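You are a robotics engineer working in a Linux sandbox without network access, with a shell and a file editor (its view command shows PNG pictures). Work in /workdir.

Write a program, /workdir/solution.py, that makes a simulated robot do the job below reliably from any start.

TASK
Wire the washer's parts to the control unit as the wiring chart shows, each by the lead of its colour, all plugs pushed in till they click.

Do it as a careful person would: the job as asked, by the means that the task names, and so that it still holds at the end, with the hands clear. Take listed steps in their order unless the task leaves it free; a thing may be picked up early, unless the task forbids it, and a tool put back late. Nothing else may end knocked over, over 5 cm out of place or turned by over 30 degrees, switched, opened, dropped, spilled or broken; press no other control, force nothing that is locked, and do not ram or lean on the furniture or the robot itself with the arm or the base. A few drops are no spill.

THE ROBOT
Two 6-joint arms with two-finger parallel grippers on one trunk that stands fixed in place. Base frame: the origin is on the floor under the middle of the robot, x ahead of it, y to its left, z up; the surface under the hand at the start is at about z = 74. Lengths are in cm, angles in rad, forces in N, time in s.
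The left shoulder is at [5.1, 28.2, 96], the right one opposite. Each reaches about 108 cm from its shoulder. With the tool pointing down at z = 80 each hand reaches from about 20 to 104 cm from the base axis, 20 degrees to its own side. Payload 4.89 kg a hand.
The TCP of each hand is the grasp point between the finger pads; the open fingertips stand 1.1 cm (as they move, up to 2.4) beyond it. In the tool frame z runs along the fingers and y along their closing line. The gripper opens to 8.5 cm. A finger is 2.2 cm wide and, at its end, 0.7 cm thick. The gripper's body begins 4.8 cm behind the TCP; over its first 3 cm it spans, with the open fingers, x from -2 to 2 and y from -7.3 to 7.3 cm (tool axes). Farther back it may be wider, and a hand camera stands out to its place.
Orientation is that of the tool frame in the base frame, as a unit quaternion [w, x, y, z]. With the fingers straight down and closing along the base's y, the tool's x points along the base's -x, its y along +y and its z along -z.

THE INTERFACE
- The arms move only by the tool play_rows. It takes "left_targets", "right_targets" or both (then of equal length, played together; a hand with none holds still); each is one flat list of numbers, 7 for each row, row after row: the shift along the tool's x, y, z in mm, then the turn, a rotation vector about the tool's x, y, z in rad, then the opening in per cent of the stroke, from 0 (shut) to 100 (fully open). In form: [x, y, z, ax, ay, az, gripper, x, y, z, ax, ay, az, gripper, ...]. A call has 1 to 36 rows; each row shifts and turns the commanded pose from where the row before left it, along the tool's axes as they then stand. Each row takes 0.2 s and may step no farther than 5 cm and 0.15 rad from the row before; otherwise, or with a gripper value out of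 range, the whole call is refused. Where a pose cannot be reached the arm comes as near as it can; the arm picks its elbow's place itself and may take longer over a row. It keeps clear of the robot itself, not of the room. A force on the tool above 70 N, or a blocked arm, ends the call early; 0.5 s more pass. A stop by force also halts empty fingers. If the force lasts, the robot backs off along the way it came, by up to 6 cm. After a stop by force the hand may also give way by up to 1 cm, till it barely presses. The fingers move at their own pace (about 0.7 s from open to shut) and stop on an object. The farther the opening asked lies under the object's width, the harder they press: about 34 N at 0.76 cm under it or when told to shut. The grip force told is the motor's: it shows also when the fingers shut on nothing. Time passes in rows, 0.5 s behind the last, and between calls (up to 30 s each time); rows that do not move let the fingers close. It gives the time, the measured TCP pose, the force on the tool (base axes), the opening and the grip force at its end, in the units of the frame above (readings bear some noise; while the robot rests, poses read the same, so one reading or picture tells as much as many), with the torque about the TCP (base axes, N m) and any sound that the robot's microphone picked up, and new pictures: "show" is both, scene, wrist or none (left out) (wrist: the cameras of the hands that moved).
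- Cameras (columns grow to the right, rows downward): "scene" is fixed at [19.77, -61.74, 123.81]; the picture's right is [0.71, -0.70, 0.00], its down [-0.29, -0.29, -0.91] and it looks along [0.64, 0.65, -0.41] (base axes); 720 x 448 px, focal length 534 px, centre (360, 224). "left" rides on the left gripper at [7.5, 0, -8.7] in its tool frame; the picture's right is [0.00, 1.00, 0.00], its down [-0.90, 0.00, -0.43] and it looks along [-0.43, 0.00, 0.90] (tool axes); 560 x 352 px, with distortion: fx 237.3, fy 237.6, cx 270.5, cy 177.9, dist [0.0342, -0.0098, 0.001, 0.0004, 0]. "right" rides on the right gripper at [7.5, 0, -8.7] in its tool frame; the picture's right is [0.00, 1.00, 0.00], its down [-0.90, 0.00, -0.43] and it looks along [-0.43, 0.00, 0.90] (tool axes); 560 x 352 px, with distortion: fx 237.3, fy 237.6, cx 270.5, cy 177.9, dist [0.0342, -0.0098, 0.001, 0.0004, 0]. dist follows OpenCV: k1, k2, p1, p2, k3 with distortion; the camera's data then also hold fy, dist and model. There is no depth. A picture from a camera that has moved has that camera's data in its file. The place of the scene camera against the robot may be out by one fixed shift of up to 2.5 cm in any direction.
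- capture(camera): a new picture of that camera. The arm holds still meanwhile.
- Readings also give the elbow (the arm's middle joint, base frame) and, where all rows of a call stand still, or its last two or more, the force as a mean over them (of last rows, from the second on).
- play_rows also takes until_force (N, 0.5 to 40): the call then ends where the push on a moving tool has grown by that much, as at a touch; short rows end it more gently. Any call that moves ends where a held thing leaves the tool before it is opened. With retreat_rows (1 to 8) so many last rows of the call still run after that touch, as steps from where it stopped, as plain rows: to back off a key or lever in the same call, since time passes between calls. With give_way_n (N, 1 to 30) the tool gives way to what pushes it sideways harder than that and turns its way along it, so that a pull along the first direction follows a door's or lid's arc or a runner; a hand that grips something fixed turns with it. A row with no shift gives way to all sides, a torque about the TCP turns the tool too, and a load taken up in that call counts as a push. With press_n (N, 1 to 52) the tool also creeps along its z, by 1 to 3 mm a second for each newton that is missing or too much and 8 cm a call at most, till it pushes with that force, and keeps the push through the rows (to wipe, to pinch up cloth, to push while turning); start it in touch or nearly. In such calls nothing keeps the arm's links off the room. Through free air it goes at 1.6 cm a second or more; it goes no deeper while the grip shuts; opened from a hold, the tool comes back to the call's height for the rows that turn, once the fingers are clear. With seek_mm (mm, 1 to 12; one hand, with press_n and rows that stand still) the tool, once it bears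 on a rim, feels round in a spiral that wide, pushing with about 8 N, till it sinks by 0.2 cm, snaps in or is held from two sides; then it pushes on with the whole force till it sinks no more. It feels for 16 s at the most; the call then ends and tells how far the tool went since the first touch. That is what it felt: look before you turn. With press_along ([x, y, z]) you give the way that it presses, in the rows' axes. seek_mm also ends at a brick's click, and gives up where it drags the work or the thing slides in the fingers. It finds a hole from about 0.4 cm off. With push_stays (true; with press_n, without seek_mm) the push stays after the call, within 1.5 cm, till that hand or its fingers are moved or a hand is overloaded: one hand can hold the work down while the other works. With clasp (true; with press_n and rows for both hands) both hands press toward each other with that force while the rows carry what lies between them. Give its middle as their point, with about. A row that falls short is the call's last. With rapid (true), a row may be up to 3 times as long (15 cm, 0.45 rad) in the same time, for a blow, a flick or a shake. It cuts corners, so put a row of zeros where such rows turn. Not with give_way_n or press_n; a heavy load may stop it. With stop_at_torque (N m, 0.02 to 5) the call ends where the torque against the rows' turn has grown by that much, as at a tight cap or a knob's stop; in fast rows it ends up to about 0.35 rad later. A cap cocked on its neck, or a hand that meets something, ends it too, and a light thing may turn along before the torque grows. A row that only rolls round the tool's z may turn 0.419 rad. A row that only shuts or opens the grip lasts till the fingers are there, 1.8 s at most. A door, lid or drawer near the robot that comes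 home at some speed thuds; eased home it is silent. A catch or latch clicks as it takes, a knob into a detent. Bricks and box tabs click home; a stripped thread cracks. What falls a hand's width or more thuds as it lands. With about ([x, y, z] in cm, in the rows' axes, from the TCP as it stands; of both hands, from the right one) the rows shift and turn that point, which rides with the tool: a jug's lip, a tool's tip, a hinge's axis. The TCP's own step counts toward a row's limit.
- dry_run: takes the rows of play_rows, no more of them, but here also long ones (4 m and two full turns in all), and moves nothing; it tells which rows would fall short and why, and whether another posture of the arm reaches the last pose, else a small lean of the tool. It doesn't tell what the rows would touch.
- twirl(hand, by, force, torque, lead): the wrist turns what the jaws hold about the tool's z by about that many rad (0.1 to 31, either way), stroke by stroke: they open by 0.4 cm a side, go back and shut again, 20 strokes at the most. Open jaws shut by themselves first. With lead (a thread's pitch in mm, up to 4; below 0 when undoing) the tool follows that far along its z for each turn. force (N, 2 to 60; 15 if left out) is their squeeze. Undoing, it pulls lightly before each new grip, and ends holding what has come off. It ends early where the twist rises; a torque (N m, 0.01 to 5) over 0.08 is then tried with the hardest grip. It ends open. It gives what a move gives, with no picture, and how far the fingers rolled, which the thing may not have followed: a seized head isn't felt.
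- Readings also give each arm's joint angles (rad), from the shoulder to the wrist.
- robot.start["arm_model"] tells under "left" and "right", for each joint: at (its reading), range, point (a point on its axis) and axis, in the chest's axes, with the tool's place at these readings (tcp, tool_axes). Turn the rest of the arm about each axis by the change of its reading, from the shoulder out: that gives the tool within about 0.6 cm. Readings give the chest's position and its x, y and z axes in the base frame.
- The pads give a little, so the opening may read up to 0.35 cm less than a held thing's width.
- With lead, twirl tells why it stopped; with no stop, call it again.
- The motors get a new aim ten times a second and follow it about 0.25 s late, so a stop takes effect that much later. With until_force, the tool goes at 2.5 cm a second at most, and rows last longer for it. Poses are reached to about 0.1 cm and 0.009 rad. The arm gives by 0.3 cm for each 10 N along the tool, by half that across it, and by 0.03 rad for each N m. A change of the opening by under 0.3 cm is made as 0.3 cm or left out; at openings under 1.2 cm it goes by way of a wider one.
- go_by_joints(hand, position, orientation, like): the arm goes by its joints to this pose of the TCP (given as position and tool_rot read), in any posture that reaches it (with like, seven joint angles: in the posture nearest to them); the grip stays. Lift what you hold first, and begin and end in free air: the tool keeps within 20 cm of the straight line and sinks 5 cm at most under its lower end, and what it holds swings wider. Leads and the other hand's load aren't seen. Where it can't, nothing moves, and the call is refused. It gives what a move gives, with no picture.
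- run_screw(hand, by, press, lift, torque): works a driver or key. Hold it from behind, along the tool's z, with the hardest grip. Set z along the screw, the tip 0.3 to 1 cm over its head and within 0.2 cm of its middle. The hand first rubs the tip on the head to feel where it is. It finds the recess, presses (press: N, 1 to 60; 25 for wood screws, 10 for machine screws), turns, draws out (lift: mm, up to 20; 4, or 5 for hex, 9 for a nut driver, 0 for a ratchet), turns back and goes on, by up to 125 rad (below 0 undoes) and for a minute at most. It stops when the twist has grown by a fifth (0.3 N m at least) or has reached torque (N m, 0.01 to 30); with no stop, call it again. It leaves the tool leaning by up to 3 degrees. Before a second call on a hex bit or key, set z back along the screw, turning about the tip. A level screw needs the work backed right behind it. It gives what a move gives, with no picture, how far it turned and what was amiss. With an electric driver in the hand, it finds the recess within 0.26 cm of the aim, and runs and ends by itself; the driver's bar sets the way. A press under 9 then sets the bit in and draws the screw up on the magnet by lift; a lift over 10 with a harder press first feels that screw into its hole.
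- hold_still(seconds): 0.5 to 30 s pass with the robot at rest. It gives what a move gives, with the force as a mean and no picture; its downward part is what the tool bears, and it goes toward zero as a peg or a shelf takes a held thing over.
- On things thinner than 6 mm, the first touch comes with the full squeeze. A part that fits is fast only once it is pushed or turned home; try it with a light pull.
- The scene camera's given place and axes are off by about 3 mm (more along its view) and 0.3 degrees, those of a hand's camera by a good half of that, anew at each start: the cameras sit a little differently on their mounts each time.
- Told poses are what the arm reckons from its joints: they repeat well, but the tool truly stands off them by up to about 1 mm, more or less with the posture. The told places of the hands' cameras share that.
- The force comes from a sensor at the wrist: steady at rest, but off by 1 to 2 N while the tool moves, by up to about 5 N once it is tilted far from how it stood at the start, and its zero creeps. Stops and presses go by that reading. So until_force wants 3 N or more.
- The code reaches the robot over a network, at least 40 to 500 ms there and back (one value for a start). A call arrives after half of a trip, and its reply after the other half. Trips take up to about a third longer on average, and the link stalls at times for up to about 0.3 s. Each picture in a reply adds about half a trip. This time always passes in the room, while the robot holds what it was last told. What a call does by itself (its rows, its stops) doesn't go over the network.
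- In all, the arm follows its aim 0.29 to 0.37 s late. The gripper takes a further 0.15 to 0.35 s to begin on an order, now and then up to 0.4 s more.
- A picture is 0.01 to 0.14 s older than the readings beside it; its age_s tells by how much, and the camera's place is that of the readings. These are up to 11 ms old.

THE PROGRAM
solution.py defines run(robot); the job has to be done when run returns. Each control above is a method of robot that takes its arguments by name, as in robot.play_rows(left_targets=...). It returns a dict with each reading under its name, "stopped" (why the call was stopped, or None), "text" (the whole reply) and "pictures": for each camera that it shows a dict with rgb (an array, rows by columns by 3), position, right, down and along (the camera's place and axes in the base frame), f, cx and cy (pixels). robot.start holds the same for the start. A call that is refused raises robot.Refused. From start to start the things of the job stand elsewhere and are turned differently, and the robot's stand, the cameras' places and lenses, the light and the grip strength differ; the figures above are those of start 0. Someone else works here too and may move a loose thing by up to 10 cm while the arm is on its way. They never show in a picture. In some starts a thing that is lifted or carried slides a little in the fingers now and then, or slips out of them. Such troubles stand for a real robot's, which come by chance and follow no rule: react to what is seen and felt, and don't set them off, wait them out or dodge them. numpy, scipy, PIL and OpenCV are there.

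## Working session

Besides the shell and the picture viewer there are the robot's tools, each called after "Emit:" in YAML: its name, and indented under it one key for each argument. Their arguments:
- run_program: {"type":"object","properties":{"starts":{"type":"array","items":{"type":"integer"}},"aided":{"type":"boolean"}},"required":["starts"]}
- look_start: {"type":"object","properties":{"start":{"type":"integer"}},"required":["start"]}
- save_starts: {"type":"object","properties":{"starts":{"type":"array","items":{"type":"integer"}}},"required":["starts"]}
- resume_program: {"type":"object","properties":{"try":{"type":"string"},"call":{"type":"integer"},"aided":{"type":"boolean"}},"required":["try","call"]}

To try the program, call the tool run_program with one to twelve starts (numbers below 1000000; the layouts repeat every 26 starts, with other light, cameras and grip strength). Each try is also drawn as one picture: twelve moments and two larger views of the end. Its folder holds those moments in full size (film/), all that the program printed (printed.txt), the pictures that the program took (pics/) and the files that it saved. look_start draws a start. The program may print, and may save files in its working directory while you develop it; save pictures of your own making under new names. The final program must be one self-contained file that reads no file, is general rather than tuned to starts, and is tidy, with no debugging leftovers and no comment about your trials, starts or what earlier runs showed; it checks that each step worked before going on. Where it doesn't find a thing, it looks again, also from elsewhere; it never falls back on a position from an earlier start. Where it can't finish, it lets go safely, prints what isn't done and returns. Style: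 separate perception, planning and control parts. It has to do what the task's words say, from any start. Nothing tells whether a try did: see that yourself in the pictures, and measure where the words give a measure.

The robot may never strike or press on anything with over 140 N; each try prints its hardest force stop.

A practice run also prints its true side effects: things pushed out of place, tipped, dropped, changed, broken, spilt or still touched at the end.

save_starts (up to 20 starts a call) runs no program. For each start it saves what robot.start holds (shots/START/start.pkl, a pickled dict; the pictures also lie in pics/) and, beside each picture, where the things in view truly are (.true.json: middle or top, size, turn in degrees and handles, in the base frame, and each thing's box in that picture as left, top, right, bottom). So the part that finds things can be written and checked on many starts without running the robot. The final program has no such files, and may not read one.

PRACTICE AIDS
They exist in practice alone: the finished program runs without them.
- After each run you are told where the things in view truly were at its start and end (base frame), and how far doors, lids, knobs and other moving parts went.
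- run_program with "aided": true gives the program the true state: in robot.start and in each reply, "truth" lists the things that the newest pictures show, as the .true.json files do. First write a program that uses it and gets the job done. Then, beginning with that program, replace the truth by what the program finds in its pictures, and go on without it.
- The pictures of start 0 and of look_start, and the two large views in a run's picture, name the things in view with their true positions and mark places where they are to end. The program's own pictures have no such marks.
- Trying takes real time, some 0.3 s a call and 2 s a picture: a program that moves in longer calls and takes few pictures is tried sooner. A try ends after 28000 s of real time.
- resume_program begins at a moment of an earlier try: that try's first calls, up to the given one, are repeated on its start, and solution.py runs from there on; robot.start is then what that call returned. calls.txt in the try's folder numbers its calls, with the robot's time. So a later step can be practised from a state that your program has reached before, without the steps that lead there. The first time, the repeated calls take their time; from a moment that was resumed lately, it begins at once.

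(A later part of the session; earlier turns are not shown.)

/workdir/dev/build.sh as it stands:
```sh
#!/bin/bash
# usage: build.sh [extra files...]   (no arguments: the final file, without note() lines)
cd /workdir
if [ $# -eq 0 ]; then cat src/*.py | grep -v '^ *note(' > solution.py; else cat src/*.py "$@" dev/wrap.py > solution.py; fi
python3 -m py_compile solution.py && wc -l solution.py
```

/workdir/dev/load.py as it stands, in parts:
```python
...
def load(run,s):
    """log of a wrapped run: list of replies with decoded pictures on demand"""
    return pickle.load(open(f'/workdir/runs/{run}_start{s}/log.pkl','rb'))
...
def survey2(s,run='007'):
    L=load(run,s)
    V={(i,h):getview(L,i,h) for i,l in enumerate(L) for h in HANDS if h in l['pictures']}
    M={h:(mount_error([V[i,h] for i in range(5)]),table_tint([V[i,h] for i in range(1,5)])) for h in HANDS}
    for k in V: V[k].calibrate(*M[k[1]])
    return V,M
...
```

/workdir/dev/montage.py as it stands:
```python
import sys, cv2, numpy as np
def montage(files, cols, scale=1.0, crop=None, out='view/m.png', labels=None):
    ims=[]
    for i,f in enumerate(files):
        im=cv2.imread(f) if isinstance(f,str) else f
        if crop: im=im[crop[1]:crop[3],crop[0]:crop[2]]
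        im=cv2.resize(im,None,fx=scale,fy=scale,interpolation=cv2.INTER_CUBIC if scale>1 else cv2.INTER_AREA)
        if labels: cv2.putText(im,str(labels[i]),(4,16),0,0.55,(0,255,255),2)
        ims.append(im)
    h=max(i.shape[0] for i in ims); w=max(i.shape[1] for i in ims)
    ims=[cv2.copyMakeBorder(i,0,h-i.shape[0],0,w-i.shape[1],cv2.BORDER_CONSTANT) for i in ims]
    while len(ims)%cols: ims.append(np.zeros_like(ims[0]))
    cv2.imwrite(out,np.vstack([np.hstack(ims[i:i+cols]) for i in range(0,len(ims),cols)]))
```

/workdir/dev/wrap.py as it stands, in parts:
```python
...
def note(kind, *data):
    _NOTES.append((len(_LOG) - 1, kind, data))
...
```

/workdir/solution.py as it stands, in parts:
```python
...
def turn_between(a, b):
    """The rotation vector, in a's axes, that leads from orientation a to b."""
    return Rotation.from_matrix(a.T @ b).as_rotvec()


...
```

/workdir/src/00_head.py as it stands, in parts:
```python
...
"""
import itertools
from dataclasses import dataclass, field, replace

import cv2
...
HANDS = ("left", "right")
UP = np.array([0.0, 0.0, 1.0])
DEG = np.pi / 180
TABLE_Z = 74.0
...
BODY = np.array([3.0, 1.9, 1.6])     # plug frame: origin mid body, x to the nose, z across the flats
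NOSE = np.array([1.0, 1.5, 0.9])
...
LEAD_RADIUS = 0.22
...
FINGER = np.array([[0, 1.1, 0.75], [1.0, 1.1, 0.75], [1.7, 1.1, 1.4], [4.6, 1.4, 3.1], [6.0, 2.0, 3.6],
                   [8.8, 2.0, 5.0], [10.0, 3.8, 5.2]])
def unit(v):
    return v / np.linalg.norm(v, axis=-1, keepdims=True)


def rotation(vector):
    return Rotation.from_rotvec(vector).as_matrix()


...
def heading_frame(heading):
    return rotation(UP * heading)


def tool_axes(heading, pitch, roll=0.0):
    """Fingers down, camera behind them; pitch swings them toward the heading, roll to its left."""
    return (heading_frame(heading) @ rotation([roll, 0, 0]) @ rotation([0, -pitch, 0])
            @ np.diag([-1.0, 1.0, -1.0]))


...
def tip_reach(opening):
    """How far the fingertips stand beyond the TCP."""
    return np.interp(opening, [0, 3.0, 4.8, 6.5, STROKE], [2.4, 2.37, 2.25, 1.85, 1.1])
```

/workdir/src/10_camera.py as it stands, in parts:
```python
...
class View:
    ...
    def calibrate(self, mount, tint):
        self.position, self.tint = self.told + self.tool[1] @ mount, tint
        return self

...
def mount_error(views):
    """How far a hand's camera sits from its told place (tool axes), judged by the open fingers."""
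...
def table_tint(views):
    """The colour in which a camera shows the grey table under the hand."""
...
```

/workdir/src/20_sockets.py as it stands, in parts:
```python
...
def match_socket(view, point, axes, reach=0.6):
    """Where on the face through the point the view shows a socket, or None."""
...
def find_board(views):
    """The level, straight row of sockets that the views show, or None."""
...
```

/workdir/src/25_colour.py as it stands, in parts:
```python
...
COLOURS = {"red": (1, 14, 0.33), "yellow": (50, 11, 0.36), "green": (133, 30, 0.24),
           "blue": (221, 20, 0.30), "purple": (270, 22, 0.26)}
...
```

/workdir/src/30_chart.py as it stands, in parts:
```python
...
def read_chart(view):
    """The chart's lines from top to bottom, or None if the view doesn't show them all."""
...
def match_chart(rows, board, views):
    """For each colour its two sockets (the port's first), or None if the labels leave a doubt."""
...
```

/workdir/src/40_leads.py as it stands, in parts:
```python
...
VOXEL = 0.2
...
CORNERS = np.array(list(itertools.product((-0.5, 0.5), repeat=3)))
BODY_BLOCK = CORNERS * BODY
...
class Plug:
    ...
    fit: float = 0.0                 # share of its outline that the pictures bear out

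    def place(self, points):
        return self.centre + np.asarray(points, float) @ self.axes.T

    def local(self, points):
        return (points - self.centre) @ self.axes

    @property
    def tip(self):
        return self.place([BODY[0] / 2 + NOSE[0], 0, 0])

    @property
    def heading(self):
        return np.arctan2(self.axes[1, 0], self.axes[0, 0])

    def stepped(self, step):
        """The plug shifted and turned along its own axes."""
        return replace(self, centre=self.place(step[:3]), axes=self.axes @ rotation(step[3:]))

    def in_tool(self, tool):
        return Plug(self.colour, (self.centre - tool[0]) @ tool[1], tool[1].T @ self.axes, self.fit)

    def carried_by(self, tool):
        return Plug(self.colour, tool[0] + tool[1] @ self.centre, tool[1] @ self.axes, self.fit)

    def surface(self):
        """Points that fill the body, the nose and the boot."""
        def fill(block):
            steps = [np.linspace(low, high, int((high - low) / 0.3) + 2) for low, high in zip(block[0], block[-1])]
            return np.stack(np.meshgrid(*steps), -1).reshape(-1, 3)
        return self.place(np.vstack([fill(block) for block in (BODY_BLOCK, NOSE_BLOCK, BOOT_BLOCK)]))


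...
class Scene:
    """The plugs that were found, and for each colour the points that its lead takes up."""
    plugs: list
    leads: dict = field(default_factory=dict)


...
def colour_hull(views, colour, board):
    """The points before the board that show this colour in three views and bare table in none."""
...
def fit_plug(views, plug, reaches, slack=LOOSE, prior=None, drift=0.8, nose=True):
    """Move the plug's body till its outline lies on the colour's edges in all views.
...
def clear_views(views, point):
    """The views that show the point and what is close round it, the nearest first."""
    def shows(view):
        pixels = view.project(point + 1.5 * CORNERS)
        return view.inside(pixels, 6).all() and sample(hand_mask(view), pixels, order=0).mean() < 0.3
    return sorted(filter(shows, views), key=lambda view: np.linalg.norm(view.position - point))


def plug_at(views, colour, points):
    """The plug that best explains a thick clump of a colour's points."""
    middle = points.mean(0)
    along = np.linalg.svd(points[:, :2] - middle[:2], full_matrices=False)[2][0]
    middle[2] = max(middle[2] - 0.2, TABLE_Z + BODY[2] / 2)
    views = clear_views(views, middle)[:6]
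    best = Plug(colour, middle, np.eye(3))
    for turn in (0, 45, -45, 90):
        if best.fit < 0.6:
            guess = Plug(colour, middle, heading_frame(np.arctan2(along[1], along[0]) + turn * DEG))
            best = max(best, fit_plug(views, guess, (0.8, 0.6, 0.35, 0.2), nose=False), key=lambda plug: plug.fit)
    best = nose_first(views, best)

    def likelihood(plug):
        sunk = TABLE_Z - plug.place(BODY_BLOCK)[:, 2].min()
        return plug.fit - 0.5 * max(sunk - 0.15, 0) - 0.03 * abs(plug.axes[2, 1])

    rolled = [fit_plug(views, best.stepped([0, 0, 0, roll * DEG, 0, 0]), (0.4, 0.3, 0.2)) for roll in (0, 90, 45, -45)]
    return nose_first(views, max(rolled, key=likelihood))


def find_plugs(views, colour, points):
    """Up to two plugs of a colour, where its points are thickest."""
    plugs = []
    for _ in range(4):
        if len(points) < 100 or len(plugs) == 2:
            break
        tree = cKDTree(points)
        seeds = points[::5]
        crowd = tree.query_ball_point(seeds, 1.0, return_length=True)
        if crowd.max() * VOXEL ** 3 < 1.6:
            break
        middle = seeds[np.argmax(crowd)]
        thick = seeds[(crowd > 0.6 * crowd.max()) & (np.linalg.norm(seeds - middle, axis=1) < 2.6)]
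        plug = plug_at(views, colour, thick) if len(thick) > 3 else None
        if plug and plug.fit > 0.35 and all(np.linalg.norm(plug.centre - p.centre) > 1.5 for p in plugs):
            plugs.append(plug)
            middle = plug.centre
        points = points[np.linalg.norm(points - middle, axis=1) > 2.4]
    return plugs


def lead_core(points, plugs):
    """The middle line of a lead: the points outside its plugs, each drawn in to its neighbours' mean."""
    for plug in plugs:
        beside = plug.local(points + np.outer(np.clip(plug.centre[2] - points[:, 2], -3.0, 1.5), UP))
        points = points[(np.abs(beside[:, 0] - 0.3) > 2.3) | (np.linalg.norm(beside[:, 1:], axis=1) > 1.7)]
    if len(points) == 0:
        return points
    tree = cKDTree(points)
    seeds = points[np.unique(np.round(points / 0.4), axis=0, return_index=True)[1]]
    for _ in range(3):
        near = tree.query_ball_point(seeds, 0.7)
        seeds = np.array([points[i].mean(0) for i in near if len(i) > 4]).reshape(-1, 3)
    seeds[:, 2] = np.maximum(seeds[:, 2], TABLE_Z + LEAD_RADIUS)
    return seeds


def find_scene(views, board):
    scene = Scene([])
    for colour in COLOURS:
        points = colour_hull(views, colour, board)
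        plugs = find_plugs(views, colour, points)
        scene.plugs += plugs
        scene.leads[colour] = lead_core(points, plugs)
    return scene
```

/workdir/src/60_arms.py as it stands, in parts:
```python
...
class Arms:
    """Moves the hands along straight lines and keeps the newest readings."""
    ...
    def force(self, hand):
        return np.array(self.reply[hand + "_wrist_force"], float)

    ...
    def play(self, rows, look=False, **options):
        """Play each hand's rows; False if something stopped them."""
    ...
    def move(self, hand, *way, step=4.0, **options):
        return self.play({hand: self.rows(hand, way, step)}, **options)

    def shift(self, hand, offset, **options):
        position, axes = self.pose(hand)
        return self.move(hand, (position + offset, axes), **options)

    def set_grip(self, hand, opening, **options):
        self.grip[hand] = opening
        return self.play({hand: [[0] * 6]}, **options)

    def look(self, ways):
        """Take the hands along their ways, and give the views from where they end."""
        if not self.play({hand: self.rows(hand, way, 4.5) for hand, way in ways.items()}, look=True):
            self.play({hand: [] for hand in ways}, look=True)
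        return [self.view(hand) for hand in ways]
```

```bash
cd /workdir && python3 - <<'E'
s=open('src/40_leads.py').read()
s=s.replace('''    """The plugs that were found, and for each colour the points that its lead takes up."""
    plugs: list
    leads: dict = field(default_factory=dict)
''','''    """The loose plugs, the plugs in the sockets (by socket), and points along each colour's lead."""
    loose: list = field(default_factory=list)
    plugged: dict = field(default_factory=dict)
    leads: dict = field(default_factory=dict)

    @property
    def plugs(self):
        return self.loose + list(self.plugged.values())
''')
a=s.index('def find_plugs'); b=s.index('def lead_core')
s=s[:a]+'''def plug_in_socket(views, colour, points, board, index):
    """The plug of this colour that sits in the socket, however deep, or None."""
    seated = Plug(colour, board.sockets[index] - BODY[0] / 2 * board.axes[:, 0], board.axes)
    if (np.abs(seated.local(points) + [0.3, 0, 0]) < BODY / 2).all(1).sum() * VOXEL ** 3 < 0.4 * BODY.prod():
        return None
    plug = fit_plug(clear_views(views, seated.centre)[:6], seated.stepped([-0.3, 0, 0, 0, 0, 0]), (0.7, 0.4, 0.2),
                    slack=(1.0, 0.1, 0.1, 0.03, 0.08, 0.08), nose=False)
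    return plug if plug.fit > 0.35 and np.abs(seated.local(plug.centre)[1:]).max() < 0.5 else None


def loose_plugs(views, colour, points, known):
    """The plugs of a colour besides the known ones, sought where its points are thickest."""
    plugs, tried = list(known), [plug.centre for plug in known]
    while len(plugs) < 2 and len(tried) < 5:
        for middle in tried:
            points = points[np.linalg.norm(points - middle, axis=1) > 2.4]
        seeds = points[::5]
        crowd = cKDTree(points).query_ball_point(seeds, 1.0, return_length=True) if len(seeds) else np.zeros(1)
        if crowd.max() * VOXEL ** 3 < 1.6:
            break
        middle = seeds[np.argmax(crowd)]
        plug = plug_at(views, colour, seeds[(crowd > 0.6 * crowd.max()) & (np.linalg.norm(seeds - middle, axis=1) < 2.6)])
        if plug and plug.fit > 0.4 and all(np.linalg.norm(plug.centre - other.centre) > 1.5 for other in plugs):
            plugs.append(plug)
            middle = plug.centre
        tried.append(middle)
    return plugs[len(known):]


'''+s[b:]
s=s.replace('''    middle = points.mean(0)
    along = np.linalg.svd(points[:, :2] - middle[:2], full_matrices=False)[2][0]
    middle[2] = max(middle[2] - 0.2, TABLE_Z + BODY[2] / 2)
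    views = clear_views(views, middle)[:6]
''','''    middle = points.mean(0)
    along = np.linalg.svd(points[:, :2] - middle[:2])[2][0]
    middle[2] = max(middle[2] - 0.2, TABLE_Z + BODY[2] / 2)
    views = clear_views(views, middle)[:6]
    if len(views) < 2:
        return None
''')
a=s.index('def find_scene')
s=s[:a]+'''def find_scene(views, board, wiring):
    scene = Scene()
    for colour, sockets in wiring.items():
        points = colour_hull(views, colour, board)
        plugged = {index: plug for index in sockets if (plug := plug_in_socket(views, colour, points, board, index))}
        loose = loose_plugs(views, colour, points, list(plugged.values()))
        scene.plugged.update(plugged)
        scene.loose += loose
        scene.leads[colour] = lead_core(points, loose + list(plugged.values()))
    return scene


def plug_below(view, views, plug):
    """The plug refitted with a new, close view of it; None if it no longer lies where it did."""
    seen = fit_plug([view], plug, (0.5, 0.3, 0.15), slack=(0.4, 0.4, 0.08, 0.08, 0.05, 0.2))
    if seen.fit < 0.4 or np.linalg.norm(seen.centre - plug.centre) > 0.7:
        return None
    if np.linalg.norm(seen.centre - plug.centre) > 0.3:
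        return seen
    return fit_plug([view] + clear_views(views, plug.centre)[:4], seen, (0.25, 0.2))


def squared(held):
    """A plug in tool axes as it lies once the pads are flat on its sides."""
    nose, across = unit(held.axes[:, 0] * [1, 0, 1]), np.array([0.0, 1.0, 0.0])
    return replace(held, centre=held.centre * [1, 0, 1], axes=np.column_stack([nose, across, np.cross(nose, across)]))


def plug_in_hand(view, held):
    """The held plug (tool axes) as the hand's own camera shows it now, or None."""
    expected = held.carried_by(view.tool)
    best = replace(expected, fit=0.0)
    for slide, drop, tilt in itertools.product((0, -0.8, 0.8), (0, -0.5), (0, 0.35, -0.35)):
        if best.fit < 0.7:
            guess = expected.stepped([slide, 0, drop, 0, tilt, 0])
            plug = fit_plug([view], guess, (0.5, 0.3, 0.15, 0.1), (0.25, 0.02, 0.15, 0.01, 0.08, 0.01), nose=False)
            best = plug if plug.fit > best.fit + 0.05 else best
    return best.in_tool(view.tool) if best.fit > 0.4 else None
'''
open('src/40_leads.py','w').write(s)
E
cat > src/50_plan.py <<'E'


# ---------------------------------------------------------------- planning: grips

# Fronts of the parts and of what stands on them: depth behind the sockets' faces, and height.
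WALLS = [(0.0, 9.3), (1.0, 13.5)]
CAMERA_BOX = CORNERS * [4.0, 5.0, 4.5] + [7.5, 0, -12.0]      # from the fingertips, tool axes
MOST_TURN = 145 * DEG


@dataclass
class Grip:
    """A way to take a plug. quarter: how many quarter turns the hand is headed off the plug's nose."""
    plug: Plug
    quarter: int
    tip: np.ndarray
    axes: np.ndarray
    opening: float
    entry: np.ndarray                # the fingers come down this far off, and push leads aside from there
    cost: float

    def pose(self, offset=0.0, height=0.0):
        return self.tip + offset - (tip_reach(self.opening) + height) * self.axes[:, 2], self.axes

    def following(self, plug):
        """The same grip on the plug's corrected place."""
        turn = heading_frame(plug.heading - self.plug.heading)
        return replace(self, plug=plug, tip=plug.centre + turn @ (self.tip - self.plug.centre),
                       axes=turn @ self.axes, entry=turn @ self.entry)


def wrapped(angle, period=2 * np.pi):
    return (angle + period / 2) % period - period / 2


def side_grips(plug, quarter):
    """Grips across the plug's sides; with quarter 0 the nose points away from the camera."""
    sign, heading = 1 - quarter, plug.heading + quarter * np.pi / 2
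    slope, lean = sign * np.arcsin(plug.axes[2, 0]), sign * wrapped(plug.roll, np.pi / 2)
    rolls = np.r_[np.array([0, 7, -7, 14, -14]) * DEG, [lean] * int(abs(lean) > 16 * DEG)]
    for pitch, roll in itertools.product((8 * DEG, 15 * DEG), rolls[np.abs(rolls - lean) < 33 * DEG]):
        axes, askew = tool_axes(heading, pitch + slope, roll), abs(roll - lean)
        up = heading_frame(heading) @ rotation([roll, 0, 0]) @ UP
        width = BODY[1] * np.cos(askew) + BODY[2] * np.sin(askew)
        for slide, lift, gap in itertools.product((-0.35, 0.05, -0.8, -1.2), (-0.3, -0.1, 0.1, 0.3), (0.5, 0.28)):
            cost = (0.15 * abs(slide + 0.35) + 0.6 * (lift + 0.3) ** 2 + 0.6 * askew + 0.4 * (0.5 - gap)
                    + 0.2 * (15 * DEG - pitch))
            for entry in (0, 1.5, -1.5, 3.0, -3.0, 4.5, -4.5):
                yield Grip(plug, quarter, plug.place([slide, 0, 0]) + lift * up, axes, width + 2 * gap,
                           entry * heading_frame(plug.heading)[:, 0], cost + bool(entry) * (0.15 + 0.02 * abs(entry)))


def end_grips(plug, quarter):
    """Grips from nose to boot, for a plug whose sides can't be reached."""
    for pitch, skew, back in itertools.product((20, 32), (0, 12, -12), (0.35, 0.7, 1.0)):
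        axes = tool_axes(plug.heading + quarter * np.pi / 2 + skew * DEG, pitch * DEG)
        for middle, lift, opening in ((0.5, 0.27, 4.9), (0.0, 0.55, 3.9)):
            cost = 0.01 * (pitch - 20) + 0.015 * abs(skew) + 0.4 * (back - 0.35) + 0.8 * (lift - 0.27)
            yield Grip(plug, quarter, plug.place([middle, 0, 0]) - lift * axes[:, 2] + back * axes[:, 0], axes,
                       opening + 0.015 * abs(skew), np.zeros(3), cost)


def intrusion(tips, axes, openings, points, radius):
    """For each pose of the hand: how deep the worst of the points lies in the fingers or between them."""
    if len(points) == 0:
        return np.zeros(len(tips))
    local = (points - tips[:, None]) @ axes
    height = -local[..., 2]
    half, outer = (np.interp(height, FINGER[:, 0], FINGER[:, k]) for k in (1, 2))
    depth = np.minimum(np.minimum(half - np.abs(local[..., 0]), height), openings[:, None] / 2 + outer - np.abs(local[..., 1]))
    return np.clip(depth.max(1) + radius, 0, 0.7)


def clearances(tips, axes, openings, board):
    """For each pose of the hand: how far it stays above the table, and off the parts on the board."""
    heights = np.array([0, 1.7, 3.2, 4.6, 6.0, 7.4, 8.8, 10.0, 13.0])
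    half, outer = (np.interp(heights, FINGER[:, 0], FINGER[:, k]) for k in (1, 2))
    wide = np.minimum(openings[:, None] / 2 + outer, 6.5)
    corners = [np.stack(np.broadcast_arrays(x * half, y * wide, -heights), -1) for x in (1, -1) for y in (1, -1)]
    corners = np.concatenate(corners + [np.broadcast_to(CAMERA_BOX, (len(tips), 8, 3))], axis=1)
    depth, lateral, height = np.moveaxis(board.local(tips[:, None] + corners @ axes.transpose(0, 2, 1)), -1, 0)
    ends = board.local(board.sockets)[[0, -1], 1]
    beyond = np.maximum(lateral - ends[0], ends[1] - lateral) - 8.5
    walls = [np.maximum(np.maximum(front - depth, height - top), beyond) for front, top in WALLS]
    return height.min(1), np.min(walls, axis=(0, 2))


def obstacles(plug, scene, centre, radius=9.0):
    """Points of the leads and of the other plugs near a place, without the plug's own tail."""
    own = plug.local(scene.leads[plug.colour])
    tail = (own[:, 0] < 0) & (own[:, 0] > -8) & (np.abs(own[:, 1]) < 0.6 - 0.12 * own[:, 0]) & (own[:, 2] < 1 - 0.3 * own[:, 0])
    leads = np.vstack([points[~tail] if colour == plug.colour else points for colour, points in scene.leads.items()])
    solids = np.vstack([other.surface() for other in scene.plugs if other is not plug] + [np.zeros((0, 3))])
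    return (points[np.linalg.norm(points[:, :2] - centre[:2], axis=1) < radius] for points in (leads, solids))


def best_grip(plug, quarters, scene, board, failed):
    """The grip that is surest and disturbs least, unlike those that have failed; None if none is safe."""
    grips = [grip for quarter in quarters if abs(wrapped(plug.heading + quarter * np.pi / 2)) < MOST_TURN
             for grip in (end_grips if quarter % 2 else side_grips)(plug, quarter)]
    if not grips:
        return None
    tips, axes, openings, entries, costs = (np.array([getattr(grip, name) for grip in grips])
                                            for name in ("tip", "axes", "opening", "entry", "cost"))
    leads, solids = obstacles(plug, scene, plug.centre)
    for share in (1.0, 0.5, 0.0):
        floor, wall = clearances(tips + share * entries, axes, openings, board)
        costs = costs + np.where((floor < 0.15) | (wall < 0.15), np.inf, 0.2 * np.clip(0.5 - wall, 0, 1))
        safe = np.isfinite(costs)
        poses = (tips + share * entries)[safe], axes[safe], openings[safe]
        costs[safe] += ((2.0 if share == 1 else 0.2) * intrusion(*poses, leads, LEAD_RADIUS + 0.05)
                        + 1.5 * intrusion(*poses, solids, 0.2))
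    for old in failed:
        apart = (np.linalg.norm(tips + entries - old.tip - old.entry, axis=1) + np.abs(openings - old.opening)
                 + 2 * np.linalg.norm(axes - old.axes, axis=(1, 2)))
        costs = costs + 0.5 * np.exp(-apart / 0.8)
    best = np.argmin(costs)
    return replace(grips[best], cost=costs[best]) if np.isfinite(costs[best]) else None


# ---------------------------------------------------------------- planning: order of work

@dataclass
class Step:
    """Take a plug with a grip; then plug it into the socket, or lay it where it is easier to take."""
    grip: Grip
    socket: int
    direct: bool
    cost: float


def free_spot(plug, scene, board):
    """The plug as it would lie flat at a near place where there is room to take it by its sides."""
    leads, solids = obstacles(plug, scene, plug.centre, 45.0)
    raised = leads[:, 2] > TABLE_Z + 0.9
    heading = board.heading + np.clip(wrapped(plug.heading - board.heading), -100 * DEG, 100 * DEG)
    axes = heading_frame(heading)
    lateral = board.local(plug.centre)[1]
    spots = board.place([[depth, side, BODY[2] / 2] for depth in np.arange(-20, -7.4, 0.5)
                         for side in np.clip(lateral + np.arange(-14, 14.1, 1.0), -52, 52)])
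    spine = spots[:, None] + np.outer([-2, -0.7, 0.7, 2], axes[:, 0])

    def crowding(points, room):
        gaps = cKDTree(points[:, :2]).query(spine[..., :2])[0].min(1) if len(points) else np.inf
        return np.clip(room - gaps, 0, None)

    costs = (0.03 * np.linalg.norm(spots - plug.centre, axis=1) + 1.0 * crowding(solids, 3.0)
             + 0.3 * crowding(leads[raised], 3.5) + 0.3 * crowding(leads[~raised], 1.3) + 0.05 * crowding(leads[~raised], 2.5))
    for other in scene.plugs:
        if other.colour == plug.colour and other is not plug:
            span = np.linalg.norm(spots - other.centre, axis=1)
            costs += 0.15 * np.clip(span - max(np.linalg.norm(plug.centre - other.centre), 45), 0, None)
    return Plug(plug.colour, spots[np.argmin(costs)], axes)


def pairs(scene, board, wiring):
    """Each loose plug with the socket it is to go to, such that no lead has to cross itself."""
    for colour, sockets in wiring.items():
        plugs = [plug for plug in scene.loose if plug.colour == colour]
        empty = [index for index in sockets if index not in scene.plugged]
        orders = [list(zip(plugs, order)) for order in itertools.permutations(empty, len(plugs))]
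        yield from min(orders, key=lambda order: sum(np.sum((plug.centre - board.sockets[i]) ** 2) for plug, i in order))


def hindrance(plug, index, scene, board):
    """How much a lead from this socket would be in the way of the plugs that are still loose."""
    total = 0.0
    for other in scene.loose:
        if other is not plug:
            ahead, beside, _ = (other.centre - board.sockets[index]) @ board.axes
            if ahead > -7.5:
                total += 2.0 * np.clip((8.5 - abs(beside)) / 2, 0, 1)
            else:
                total += 0.6 * np.clip((5.5 - abs(beside)) / 2, 0, 1) * np.clip((ahead + 24) / 10, 0, 1)
    return total


def next_step(scene, board, wiring, failed, shifts):
    """The step that is surest now and hinders the later ones least, or None.

    failed: the grips that didn't hold; shifts: how often the plug for each socket was laid elsewhere.
    """
    steps = []
    for plug, index in pairs(scene, board, wiring):
        order = 0.25 * (index != wiring[plug.colour][0]) + hindrance(plug, index, scene, board)
        grip = best_grip(plug, [0], scene, board, failed) if abs(plug.roll) < 50 * DEG else None
        if grip:
            steps.append(Step(grip, index, True, grip.cost + order))
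        if not grip or grip.cost > 0.6 or order > 1.0:
            grip = best_grip(plug, range(4), scene, board, failed)
            if grip:
                steps.append(Step(grip, index, False, grip.cost + min(order, 1.0) + 0.7 + 0.5 * shifts[index]))
    return min(steps, key=lambda step: step.cost, default=None)
E
cat > src/70_work.py <<'E'


# ---------------------------------------------------------------- control: the work

# Places of the left hand to look from (the right one mirrors them): x, y, z and pitch in degrees.
BOARD_LOOKS = [(68, 38, 97, 20), (73, 38, 90, 40), (70, 26, 86, 40), (73, 13, 90, 40)]
MORE_BOARD_LOOKS = [(72, 20, 93, 45), (70, 32, 88, 50), (72, 46, 90, 45), (68, 14, 87, 50)]
# The same from the row of sockets: depth, distance from its middle, height over the table, pitch.
LEAD_LOOKS = [(-20, 13, 15, 5), (-4, 13, 16, -30), (-12, 27, 14.5, -12), (-4, 40, 16, -30), (-20, 40, 15, 5)]
MORE_LEAD_LOOKS = [(-24, 52, 18, -5), (-6, 52, 19, -25), (-8, 33, 18, -20), (-26, 27, 17, -10), (-10, 20, 19, -15)]
REST = (-26, 44, 22, 0)

LOOK_OPENING = 1.3
CARRY_HEIGHT = 8.0
STANDOFF = 2.5
STIFFNESS = 22.0                     # N for each cm that a hand is held back from its aim
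MOST_PUSH = 52.0
SEATED = NOSE[0]


class Setback(Exception):
    """A step didn't work out; the hand lets go and the table is looked at anew."""


def holding(held, centre, axes):
    """The pose of the hand that puts a held plug (tool axes) at this place."""
    tool = axes @ held.axes.T
    return centre - tool @ held.centre, tool


class Wirer:
    """Does the job plug by plug, and looks at the table after each."""

    def __init__(self, robot):
        self.arms = Arms(robot)
        self.board = self.wiring = self.scene = None
        self.views = []
        self.home = set()
        self.failed = []
        self.shifts = Counter()
        self.pushes = Counter()

    # -- looking

    def station(self, hand, depth, lateral, height, pitch):
        side = 1 if hand == "left" else -1
        if self.board is None:
            return np.array([depth, side * lateral, height], float), tool_axes(0, pitch * DEG)
        return self.board.place([depth, side * lateral, height]), tool_axes(self.board.heading, pitch * DEG)

    def look_from(self, stations):
        return [view for station in stations
                for view in self.arms.look({hand: [self.station(hand, *station)] for hand in HANDS})]

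    def study_board(self):
        """Calibrate the cameras, find the sockets and read the chart; False if that leaves a doubt."""
        arms = self.arms
        views = [arms.view(hand) for hand in HANDS] + self.look_from(BOARD_LOOKS)
        for k, hand in enumerate(HANDS):
            arms.calibration[hand] = mount_error(views[k::2]), table_tint(views[k + 2::2])
            for view in views[k::2]:
                view.calibrate(*arms.calibration[hand])
        views = views[4:]
        for attempt in range(2):
            board = find_board(views)
            if board and len(board.sockets) == 2 * len(COLOURS):
                self.board = board
                self.wiring = self.study_chart(views)
                if self.wiring:
                    return True
                self.rest()
                self.board = None
            if not attempt:
                views += self.look_from(MORE_BOARD_LOOKS)
        return False

    def study_chart(self, views):
        arms = self.arms
        arms.play({"left": arms.rows("left", [self.station("left", -12, 12, 28, 50)], 4.5),
                   "right": arms.rows("right", [self.station("right", *REST)], 4.5)})
        for station in ((4, 1, 28, 65), (0, 1, 30, 60), (2, 9, 28, 65), (2, -7, 28, 65), (-6, 1, 28, 70)):
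            rows = read_chart(*arms.look({"left": [self.station("left", *station)]}))
            wiring = rows and match_chart(rows, self.board, views)
            if wiring:
                break
        arms.move("left", self.station("left", -14, 14, 26, 30))
        return wiring

    def survey(self):
        """Look over the table, and from more places if a plug is missing."""
        self.arms.grip = dict.fromkeys(HANDS, LOOK_OPENING)
        self.views = self.look_from(LEAD_LOOKS)
        self.scene = find_scene(self.views, self.board, self.wiring)
        if len(self.scene.plugs) < len(self.board.sockets):
            self.views += self.look_from(MORE_LEAD_LOOKS)
            self.scene = find_scene(self.views, self.board, self.wiring)
        self.home = {index for index in self.home
                     if index in self.scene.plugged and self.depth(self.scene.plugged[index], index) > SEATED - 0.35}
        note("scene", self.scene, self.board, self.wiring, self.arms.calibration, len(self.views), sorted(self.home))

    def depth(self, plug, index):
        """How far the plug's nose is in the socket."""
        return (plug.tip - self.board.sockets[index]) @ self.board.axes[:, 0]

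    # -- moving

    def rest(self):
        self.arms.play({hand: self.arms.rows(hand, [self.station(hand, *REST)], 4.5) for hand in HANDS})

    def come_over(self, hand, pose, opening):
        """Bring the hand to a pose from above, with the other hand out of the way; gives its view."""
        arms, other = self.arms, HANDS[hand == "left"]
        above = np.append(pose[0][:2], max(pose[0][2], TABLE_Z + 15)), pose[1]
        arms.grip[hand] = opening
        arms.move(other, self.station(other, *REST), step=4.5)
        if not (arms.move(hand, above) and arms.move(hand, pose, step=3.0, look=True)):
            raise Setback("the hand was stopped on its way")
        if np.linalg.norm(arms.pose(hand)[0] - pose[0]) > 0.5:
            raise Setback("the place is out of reach")
        return arms.view(hand)

    def withdraw(self, hand):
        """Draw the open hand back along its fingers, and up clear of the leads."""
        position, axes = self.arms.pose(hand)
        back = position - 5 * axes[:, 2]
        self.arms.move(hand, (back, axes), step=2.0)
        depth, lateral, _ = self.board.local(back)
        self.arms.move(hand, (self.board.place([min(depth, -6), lateral, 16]), axes))

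    def take(self, hand, grip):
        """Take the plug; gives it in tool axes."""
        arms = self.arms
        view = self.come_over(hand, grip.pose(grip.entry, 5.5), grip.opening)
        plug = plug_below(view, self.views, grip.plug)
        note("below", plug)
        if plug is None:
            raise Setback("the plug has moved")
        grip = grip.following(plug)
        arms.move(hand, grip.pose(grip.entry, 2.5), step=2.0)
        for offset in [grip.entry, 0.0][:1 + grip.entry.any()]:
            arms.move(hand, grip.pose(offset), step=1.0, until_force=6)
            if np.linalg.norm(arms.pose(hand)[0] - grip.pose(offset)[0]) > 0.45:
                raise Setback("the fingers met something")
        arms.set_grip(hand, 0.0)
        low, high = (2.7, 4.3) if grip.quarter % 2 else (1.4, 2.08)
        if not low < arms.opening(hand) < high:
            raise Setback(f"the fingers closed to {arms.opening(hand):.2f} cm")
        return plug.in_tool(arms.pose(hand))

    def carry(self, hand, *way):
        if not self.arms.move(hand, *way, step=2.0):
            raise Setback(self.arms.reply["stopped"])
        if self.arms.opening(hand) < 1.2:
            raise Setback("the plug slipped out")

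    def lay_down(self, hand, held, spot, opening):
        """Carry the held plug to the spot and let go of it there."""
        arms = self.arms
        plug = held.carried_by(arms.pose(hand))
        position, axes = arms.pose(hand)
        heading = np.arctan2(-axes[0, 1], axes[1, 1]) + wrapped(spot.heading - plug.heading)
        axes = tool_axes(heading, np.arctan2(-axes[2, 0], -axes[2, 2]))
        if abs(plug.roll) > 50 * DEG:
            lean = 48 * DEG * np.sign(spot.axes[:, 1] @ self.board.axes[:, 0])
            axes = rotation(spot.axes[:, 0] * lean) @ axes
        floor = TABLE_Z - (held.carried_by((np.zeros(3), axes)).place(BODY_BLOCK)[:, 2].min())
        goal = np.append((spot.centre - axes @ held.centre)[:2], floor + 0.1)
        tip = goal + tip_reach(opening) * axes[:, 2]
        goal[2] += max(0.15 - clearances(tip[None], axes[None], np.array([opening]), self.board)[0][0], 0)
        rise = max(position[2], goal[2] + 2.8)
        self.carry(hand, (position - (rise - position[2]) * arms.pose(hand)[1][:, 2], arms.pose(hand)[1]),
                   (np.append(goal[:2], rise), axes))
        arms.move(hand, (goal, axes), step=1.0, until_force=5)
        arms.set_grip(hand, opening)
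        self.withdraw(hand)

    def press(self, hand, rest_force, room):
        """Push toward the sockets, a little harder each time, till the click; then ease off."""
        arms, into = self.arms, self.board.axes[:, 0]
        start = arms.pose(hand)[0]
        for _ in range(14):
            push = (rest_force - arms.force(hand)) @ into
            note("press", round(push, 1), round((arms.pose(hand)[0] - start) @ into, 2), arms.clicked)
            if arms.clicked or push > MOST_PUSH - 3 or (arms.pose(hand)[0] - start) @ into > room:
                break
            if not arms.shift(hand, min(0.3, (MOST_PUSH - push) / STIFFNESS) * into, step=0.15):
                break
        for _ in range(2):
            push = (rest_force - arms.force(hand)) @ into
            if push > 6:
                arms.shift(hand, -(push - 3) / STIFFNESS * into, step=0.6)

    def plug_in(self, hand, held, index):
        """Carry the held plug to its socket and push it in."""
        arms, board, socket = self.arms, self.board, self.board.sockets[index]
        into = board.axes[:, 0]

        def at(depth, rise=0.0):
            return holding(held, socket + (depth - BODY[0] / 2 - NOSE[0]) * into + rise * UP, board.axes)

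        def depth():
            return (held.carried_by(arms.pose(hand)).tip - socket) @ into

        position, axes = arms.pose(hand)
        rise = TABLE_Z + CARRY_HEIGHT - socket[2]
        lifted = position - (at(0, rise)[0][2] - position[2]) * axes[:, 2]
        self.carry(hand, (lifted, axes), at(-STANDOFF - 3, rise), at(-STANDOFF, rise))
        arms.move(hand, at(-STANDOFF), step=1.5)
        view, = arms.look({hand: [at(-STANDOFF)]})
        seen = plug_in_hand(view, held)
        spot = match_socket(view, socket, board.axes, 0.45)
        note("hand", held, seen, None if spot is None else spot - socket, index)
        if seen is None or arms.opening(hand) > 2.08 or not fit_to_plug(seen):
            self.carry(hand, at(-STANDOFF - 3, rise))
            self.lay_down(hand, held, free_spot(held.carried_by(arms.pose(hand)), self.scene, board), 3.2)
            return
        held, socket = squared(seen), socket if spot is None else spot
        self.carry(hand, at(-0.7))
        arms.move(hand, at(-0.6))
        rest_force, arms.clicked = arms.force(hand), False
        arms.move(hand, at(0.9), step=0.3, until_force=12)
        note("touch", round(depth(), 2), arms.force(hand) - rest_force, arms.reply["stopped"])
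        if depth() < 0.3 and not arms.clicked:
            arms.move(hand, at(depth() - 0.15))
            arms.play({hand: [[0] * 6] * 3}, press_n=20, seek_mm=4, press_along=[float(x) for x in into @ arms.pose(hand)[1]])
            note("seek", round(depth(), 2), (held.carried_by(arms.pose(hand)).tip - socket), arms.reply["stopped"])
        if depth() < 0.25 and not arms.clicked:
            arms.move(hand, at(-STANDOFF), step=1.0)
            self.carry(hand, at(-STANDOFF - 3, rise))
            self.lay_down(hand, held, free_spot(held.carried_by(arms.pose(hand)), self.scene, board), 3.2)
            return
        self.press(hand, rest_force, SEATED + 0.3 - depth())
        if arms.clicked:
            self.home.add(index)
        arms.set_grip(hand, 2.9)
        self.withdraw(hand)

    def push_home(self, index):
        """Push a plug that is only part way in, with the fingertips on its back."""
        arms, plug = self.arms, self.scene.plugged[index]
        hand = HANDS[bool(plug.centre[1] < 0)]
        axes = tool_axes(self.board.heading, 15 * DEG)
        grip = Grip(plug, 0, plug.place([-BODY[0] / 2 - 1.6, 0, -0.3]), axes, 2.9, np.zeros(3), 0.0)
        self.pushes[index] += 1
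        try:
            self.come_over(hand, grip.pose(height=4.0), grip.opening)
            if not arms.move(hand, grip.pose(), step=1.0, until_force=6):
                raise Setback("the fingers met something")
            arms.set_grip(hand, 1.0)
            arms.clicked = False
            self.press(hand, arms.force(hand), 2.0)
            if arms.clicked or self.depth(plug, index) > SEATED - 0.12:
                self.home.add(index)
            arms.shift(hand, -0.4 * self.board.axes[:, 0])
            arms.set_grip(hand, grip.opening)
        except Setback as setback:
            print(f"{plug.colour} plug: {setback}")
        self.withdraw(hand)

    def perform(self, step):
        arms, grip = self.arms, step.grip
        hand = HANDS[bool(grip.plug.centre[1] + step.direct * self.board.sockets[step.socket][1] < 0)]
        note("step", step, hand)
        try:
            held = self.take(hand, grip)
            if step.direct and arms.opening(hand) > 1.75:
                self.plug_in(hand, squared(held), step.socket)
            else:
                self.shifts[step.socket] += 1
                self.lay_down(hand, held, free_spot(grip.plug, self.scene, self.board), grip.opening + 0.2)
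        except Setback as setback:
            note("setback", str(setback))
            print(f"{grip.plug.colour} plug: {setback}")
            self.failed.append(grip)
            arms.set_grip(hand, grip.opening)
            self.withdraw(hand)

    def wire(self):
        """Work till all plugs are home or nothing more can be done; gives the sockets that are left."""
        for _ in range(45):
            self.survey()
            halfway = [index for index in self.scene.plugged if index not in self.home and self.pushes[index] < 3]
            step = None if halfway else next_step(self.scene, self.board, self.wiring, self.failed, self.shifts)
            if halfway:
                self.push_home(halfway[0])
            elif step:
                self.perform(step)
            else:
                break
        self.rest()
        return [index for index in range(len(self.board.sockets)) if index not in self.home]


def fit_to_plug(held):
    """Whether a plug (tool axes) still sits well enough in the fingers to be pushed in."""
    tip = held.local(np.array([0, 0, tip_reach(BODY[1])]))
    return -1.7 < tip[0] < 0.7 and tip[2] < 0.55 and 2 * DEG < np.arcsin(held.axes[2, 0]) < 38 * DEG


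def run(robot):
    wirer = Wirer(robot)
    if not wirer.study_board():
        print("Not done: the sockets or the wiring chart could not be made out. Nothing was touched.")
        return
    left = wirer.wire()
    for colour, (port, part) in wirer.wiring.items():
        for index, name in ((port, "the control unit"), (part, "its part")):
            if index in left:
                print(f"Not done: the {colour} lead is not plugged into {name}.")
    if not left:
        print("Done: all plugs are home.")
E
python3 - <<'E'
s=open('/workdir/src/00_head.py').read()
s=s.replace('import itertools\n','import itertools\nfrom collections import Counter\n')
open('/workdir/src/00_head.py','w').write(s)
s=open('/workdir/src/20_sockets.py').read()
s=s.replace('''    def local(self, points):
        """Depth behind the faces, distance left of the row's middle, height over the table."""
        origin = np.append(self.sockets[:, :2].mean(0), TABLE_Z)
        return (points - origin) @ self.axes
''','''    @property
    def origin(self):
        return np.append(self.sockets[:, :2].mean(0), TABLE_Z)

    def local(self, points):
        """Depth behind the faces, distance left of the row's middle, height over the table."""
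        return (points - self.origin) @ self.axes

    def place(self, points):
        return self.origin + np.asarray(points, float) @ self.axes.T
''')
open('/workdir/src/20_sockets.py','w').write(s)
s=open('/workdir/src/40_leads.py').read()
s=s.replace('''    def stepped(self, step):''','''    @property
    def roll(self):
        return np.arctan2(self.axes[2, 1], self.axes[2, 2])

    def stepped(self, step):''')
open('/workdir/src/40_leads.py','w').write(s)
E
cat > dev/t8.py <<'E'
exec(open('/workdir/dev/load.py').read())
W={'yellow':(2,7),'red':(3,0),'green':(4,8),'purple':(5,9),'blue':(6,1)}
def desc(g):
    if g is None: return 'None'
    l=g.plug.local(g.tip); return 'q%d cost %.2f tip %s open %.1f entry %.1f toolz %s'%(g.quarter,g.cost,l,g.opening,g.entry@g.plug.axes[:,0],g.axes[:,2]@heading_frame(g.plug.heading))
for s in map(int,sys.argv[1:]):
    V,M=survey2(s)
    B=find_board([V[i,h] for i in (2,3,4) for h in HANDS])
    sc=find_scene([V[i,h] for i in (5,6,7,8,9) for h in HANDS],B,W)
    for p,i in pairs(sc,B,W):
        g=best_grip(p,[0],sc,B,[])
        print(p.colour,p.centre,i,'h%.1f'%hindrance(p,i,sc,B),desc(g))
        if not g or g.cost>.6: print('      ',desc(best_grip(p,range(4),sc,B,[])),free_spot(p,sc,B).centre)
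    t=time.time(); st=next_step(sc,B,W,[],Counter()); print(s,'->',st.grip.plug.colour,st.socket,st.direct,st.cost,time.time()-t)
E
python3 dev/t8.py 12 18
```

```text
yellow [80.01 20.06 74.68] 2 h0.0 q0 cost 0.49 tip [-0.35 -0.01 -0.1 ] open 3.0 entry 4.5 toolz [ 0.14 -0.12 -0.98]
yellow [ 83.79 -34.74  74.79] 7 h0.5 None
       q1 cost 0.00 tip [ 0.5  -0.42  0.14] open 4.9 entry 0.0 toolz [-0.    0.34 -0.94] [ 78.51 -34.75  74.8 ]
red [ 71.29 -23.35  74.99] 3 h0.0 q0 cost 0.05 tip [-0.36  0.01 -0.1 ] open 3.0 entry 0.0 toolz [ 0.31 -0.12 -0.94]
red [71.87 31.74 74.79] 0 h2.0 q0 cost 0.01 tip [-0.35 -0.01 -0.3 ] open 2.9 entry 0.0 toolz [ 0.27 -0.   -0.96]
green [66.14 17.95 74.84] 4 h0.0 q0 cost 0.01 tip [-0.35 -0.01 -0.3 ] open 2.9 entry 0.0 toolz [ 0.26 -0.   -0.97]
green [ 72.65 -36.81  74.82] 8 h1.4 q0 cost 0.00 tip [-0.36  0.   -0.3 ] open 2.9 entry 0.0 toolz [ 0.29  0.   -0.96]
purple [71.43 26.11 75.24] 5 h0.0 q0 cost 0.16 tip [-0.36  0.02 -0.1 ] open 3.2 entry 0.0 toolz [ 0.33 -0.23 -0.92]
purple [ 72.84 -29.04  74.78] 9 h2.6 q0 cost 0.13 tip [-0.35  0.01  0.1 ] open 3.0 entry 0.0 toolz [ 0.27 -0.12 -0.96]
blue [ 78.39 -21.37  74.72] 6 h0.0 q0 cost 0.05 tip [-0.35 -0.   -0.1 ] open 3.0 entry 0.0 toolz [ 0.27  0.   -0.96]
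blue [83.41 29.87 74.72] 1 h2.3 None
       q3 cost 1.68 tip [0.5  0.42 0.14] open 4.9 entry 0.0 toolz [ 0.   -0.34 -0.94] [78.39 27.86 74.8 ]
12 -> green 4 True 0.01133374070993196 3.28171443939209
yellow [78.06 33.81 74.77] 2 h2.0 q0 cost 0.01 tip [-0.35 -0.   -0.3 ] open 2.9 entry 0.0 toolz [ 0.24  0.   -0.97]
yellow [ 81.4  -21.34  74.86] 7 h0.7 q0 cost 0.25 tip [-0.35 -0.02  0.1 ] open 3.2 entry 0.0 toolz [ 0.15  0.24 -0.96]
red [69.66 40.91 74.76] 0 h3.0 q0 cost 0.00 tip [-0.35 -0.   -0.3 ] open 2.9 entry 0.0 toolz [ 0.27 -0.   -0.96]
red [ 70.81 -14.33  74.9 ] 3 h0.2 q0 cost 0.00 tip [-0.35  0.   -0.3 ] open 2.9 entry 0.0 toolz [ 0.25 -0.   -0.97]
green [68.14 29.03 74.77] 4 h0.0 q0 cost 0.11 tip [-0.35 -0.   -0.1 ] open 2.5 entry 0.0 toolz [ 0.26  0.   -0.97]
green [ 67.61 -26.19  74.81] 8 h2.6 q0 cost 0.01 tip [-0.35  0.01 -0.3 ] open 2.9 entry 0.0 toolz [ 0.26 -0.   -0.97]
purple [ 83.92 -42.76  74.66] 9 h0.0 None
       q1 cost 0.00 tip [ 0.5  -0.42  0.15] open 4.9 entry 0.0 toolz [ 0.    0.34 -0.94] [ 78.66 -41.78  74.8 ]
purple [85.05 12.59 74.68] 5 h0.0 None
       q3 cost 1.03 tip [0.51 0.42 0.14] open 4.9 entry 0.0 toolz [-0.   -0.34 -0.94] [77.46 11.57 74.8 ]
blue [82.18 32.28 74.74] 1 h1.5 q0 cost 0.47 tip [-0.35  0.02  0.1 ] open 2.8 entry 0.0 toolz [ 0.15 -0.24 -0.96]
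blue [ 76.54 -22.5   74.87] 6 h0.0 q0 cost 0.02 tip [-0.35  0.01 -0.3 ] open 3.0 entry 0.0 toolz [ 0.26  0.   -0.97]
18 -> blue 6 True 0.023476728341420693 1.606661081314087
```

```bash
cd /workdir
cat > dev/tl.py <<'E'
exec(open('/workdir/dev/load.py').read())
def obj(o):
    if isinstance(o,dict) and '_' in o: return globals()[o['_']](**{k:obj(v) for k,v in o.items() if k!='_'})
    if isinstance(o,(list,tuple)): return type(o)(obj(x) for x in o)
    if isinstance(o,dict): return {k:obj(v) for k,v in o.items()}
    return o
def notes(run,s): return obj(pickle.load(open(f'/workdir/runs/{run}_start{s}/notes.pkl','rb')))
def f1(v,n=1): return '('+' '.join(f'%.{n}f'%x for x in v)+')'
def pl(p): return f'{p.colour[:3]}{f1(p.centre)} h{p.heading/DEG:.0f} r{p.roll/DEG:.0f} p{np.arcsin(p.axes[2,0])/DEG:.0f} f{p.fit:.2f}'
def desc(g):
    l=g.plug.local(g.tip); z=g.axes[:,2]@heading_frame(g.plug.heading)
    return 'q%d c%.2f tip%s o%.1f e%.1f z%s'%(g.quarter,g.cost,f1(l,2),g.opening,g.entry@g.plug.axes[:,0],f1(z[:2],2))
def timeline(run,s,full=False):
    N=notes(run,s); out=[]; line=''
    for i,k,d in N:
        if k=='scene':
            if line: out.append(line)
            sc=d[0]; line=f'#{i} {len(sc.loose)}+{len(sc.plugged)}/{len(d[5])}'+('*' if d[4]>10 else '')
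            if full: line+='\n    '+'\n    '.join(pl(p) for p in sc.plugs)+'\n'
        elif k=='step': st=d[0]; line+=f' {d[1][0].upper()} {pl(st.grip.plug)} ->{st.socket if st.direct else "shift"} {desc(st.grip)}'
        elif k=='below': pass
        elif k=='hand':
            h,se,sp,_=d
            line+=' |hand '+('None' if se is None else f'{f1(h.local(se.centre),2)} {turn_between(h.axes,se.axes)[1]/DEG:.0f} f{se.fit:.2f}')+' s'+('None' if sp is None else f1(sp[1:],2))
        elif k=='touch': line+=f' |t{d[0]}'
        elif k=='seek': line+=f' SEEK{f1(d[1],2)}'
        elif k=='press': line=line.split(' |P')[0]+f' |P{d[0]} {d[1]} {"click" if d[2] else "NO"}'
        else: line+=f' !!{k} {d}'
    out.append(line)
    return out
if __name__=='__main__':
    for s in sys.argv[2:]:
        if s=='full': continue
        print('==',s); print('\n'.join(timeline(sys.argv[1],s,'full' in sys.argv)))
E
dev/build.sh /dev/null
```

```text
1419 solution.py
```

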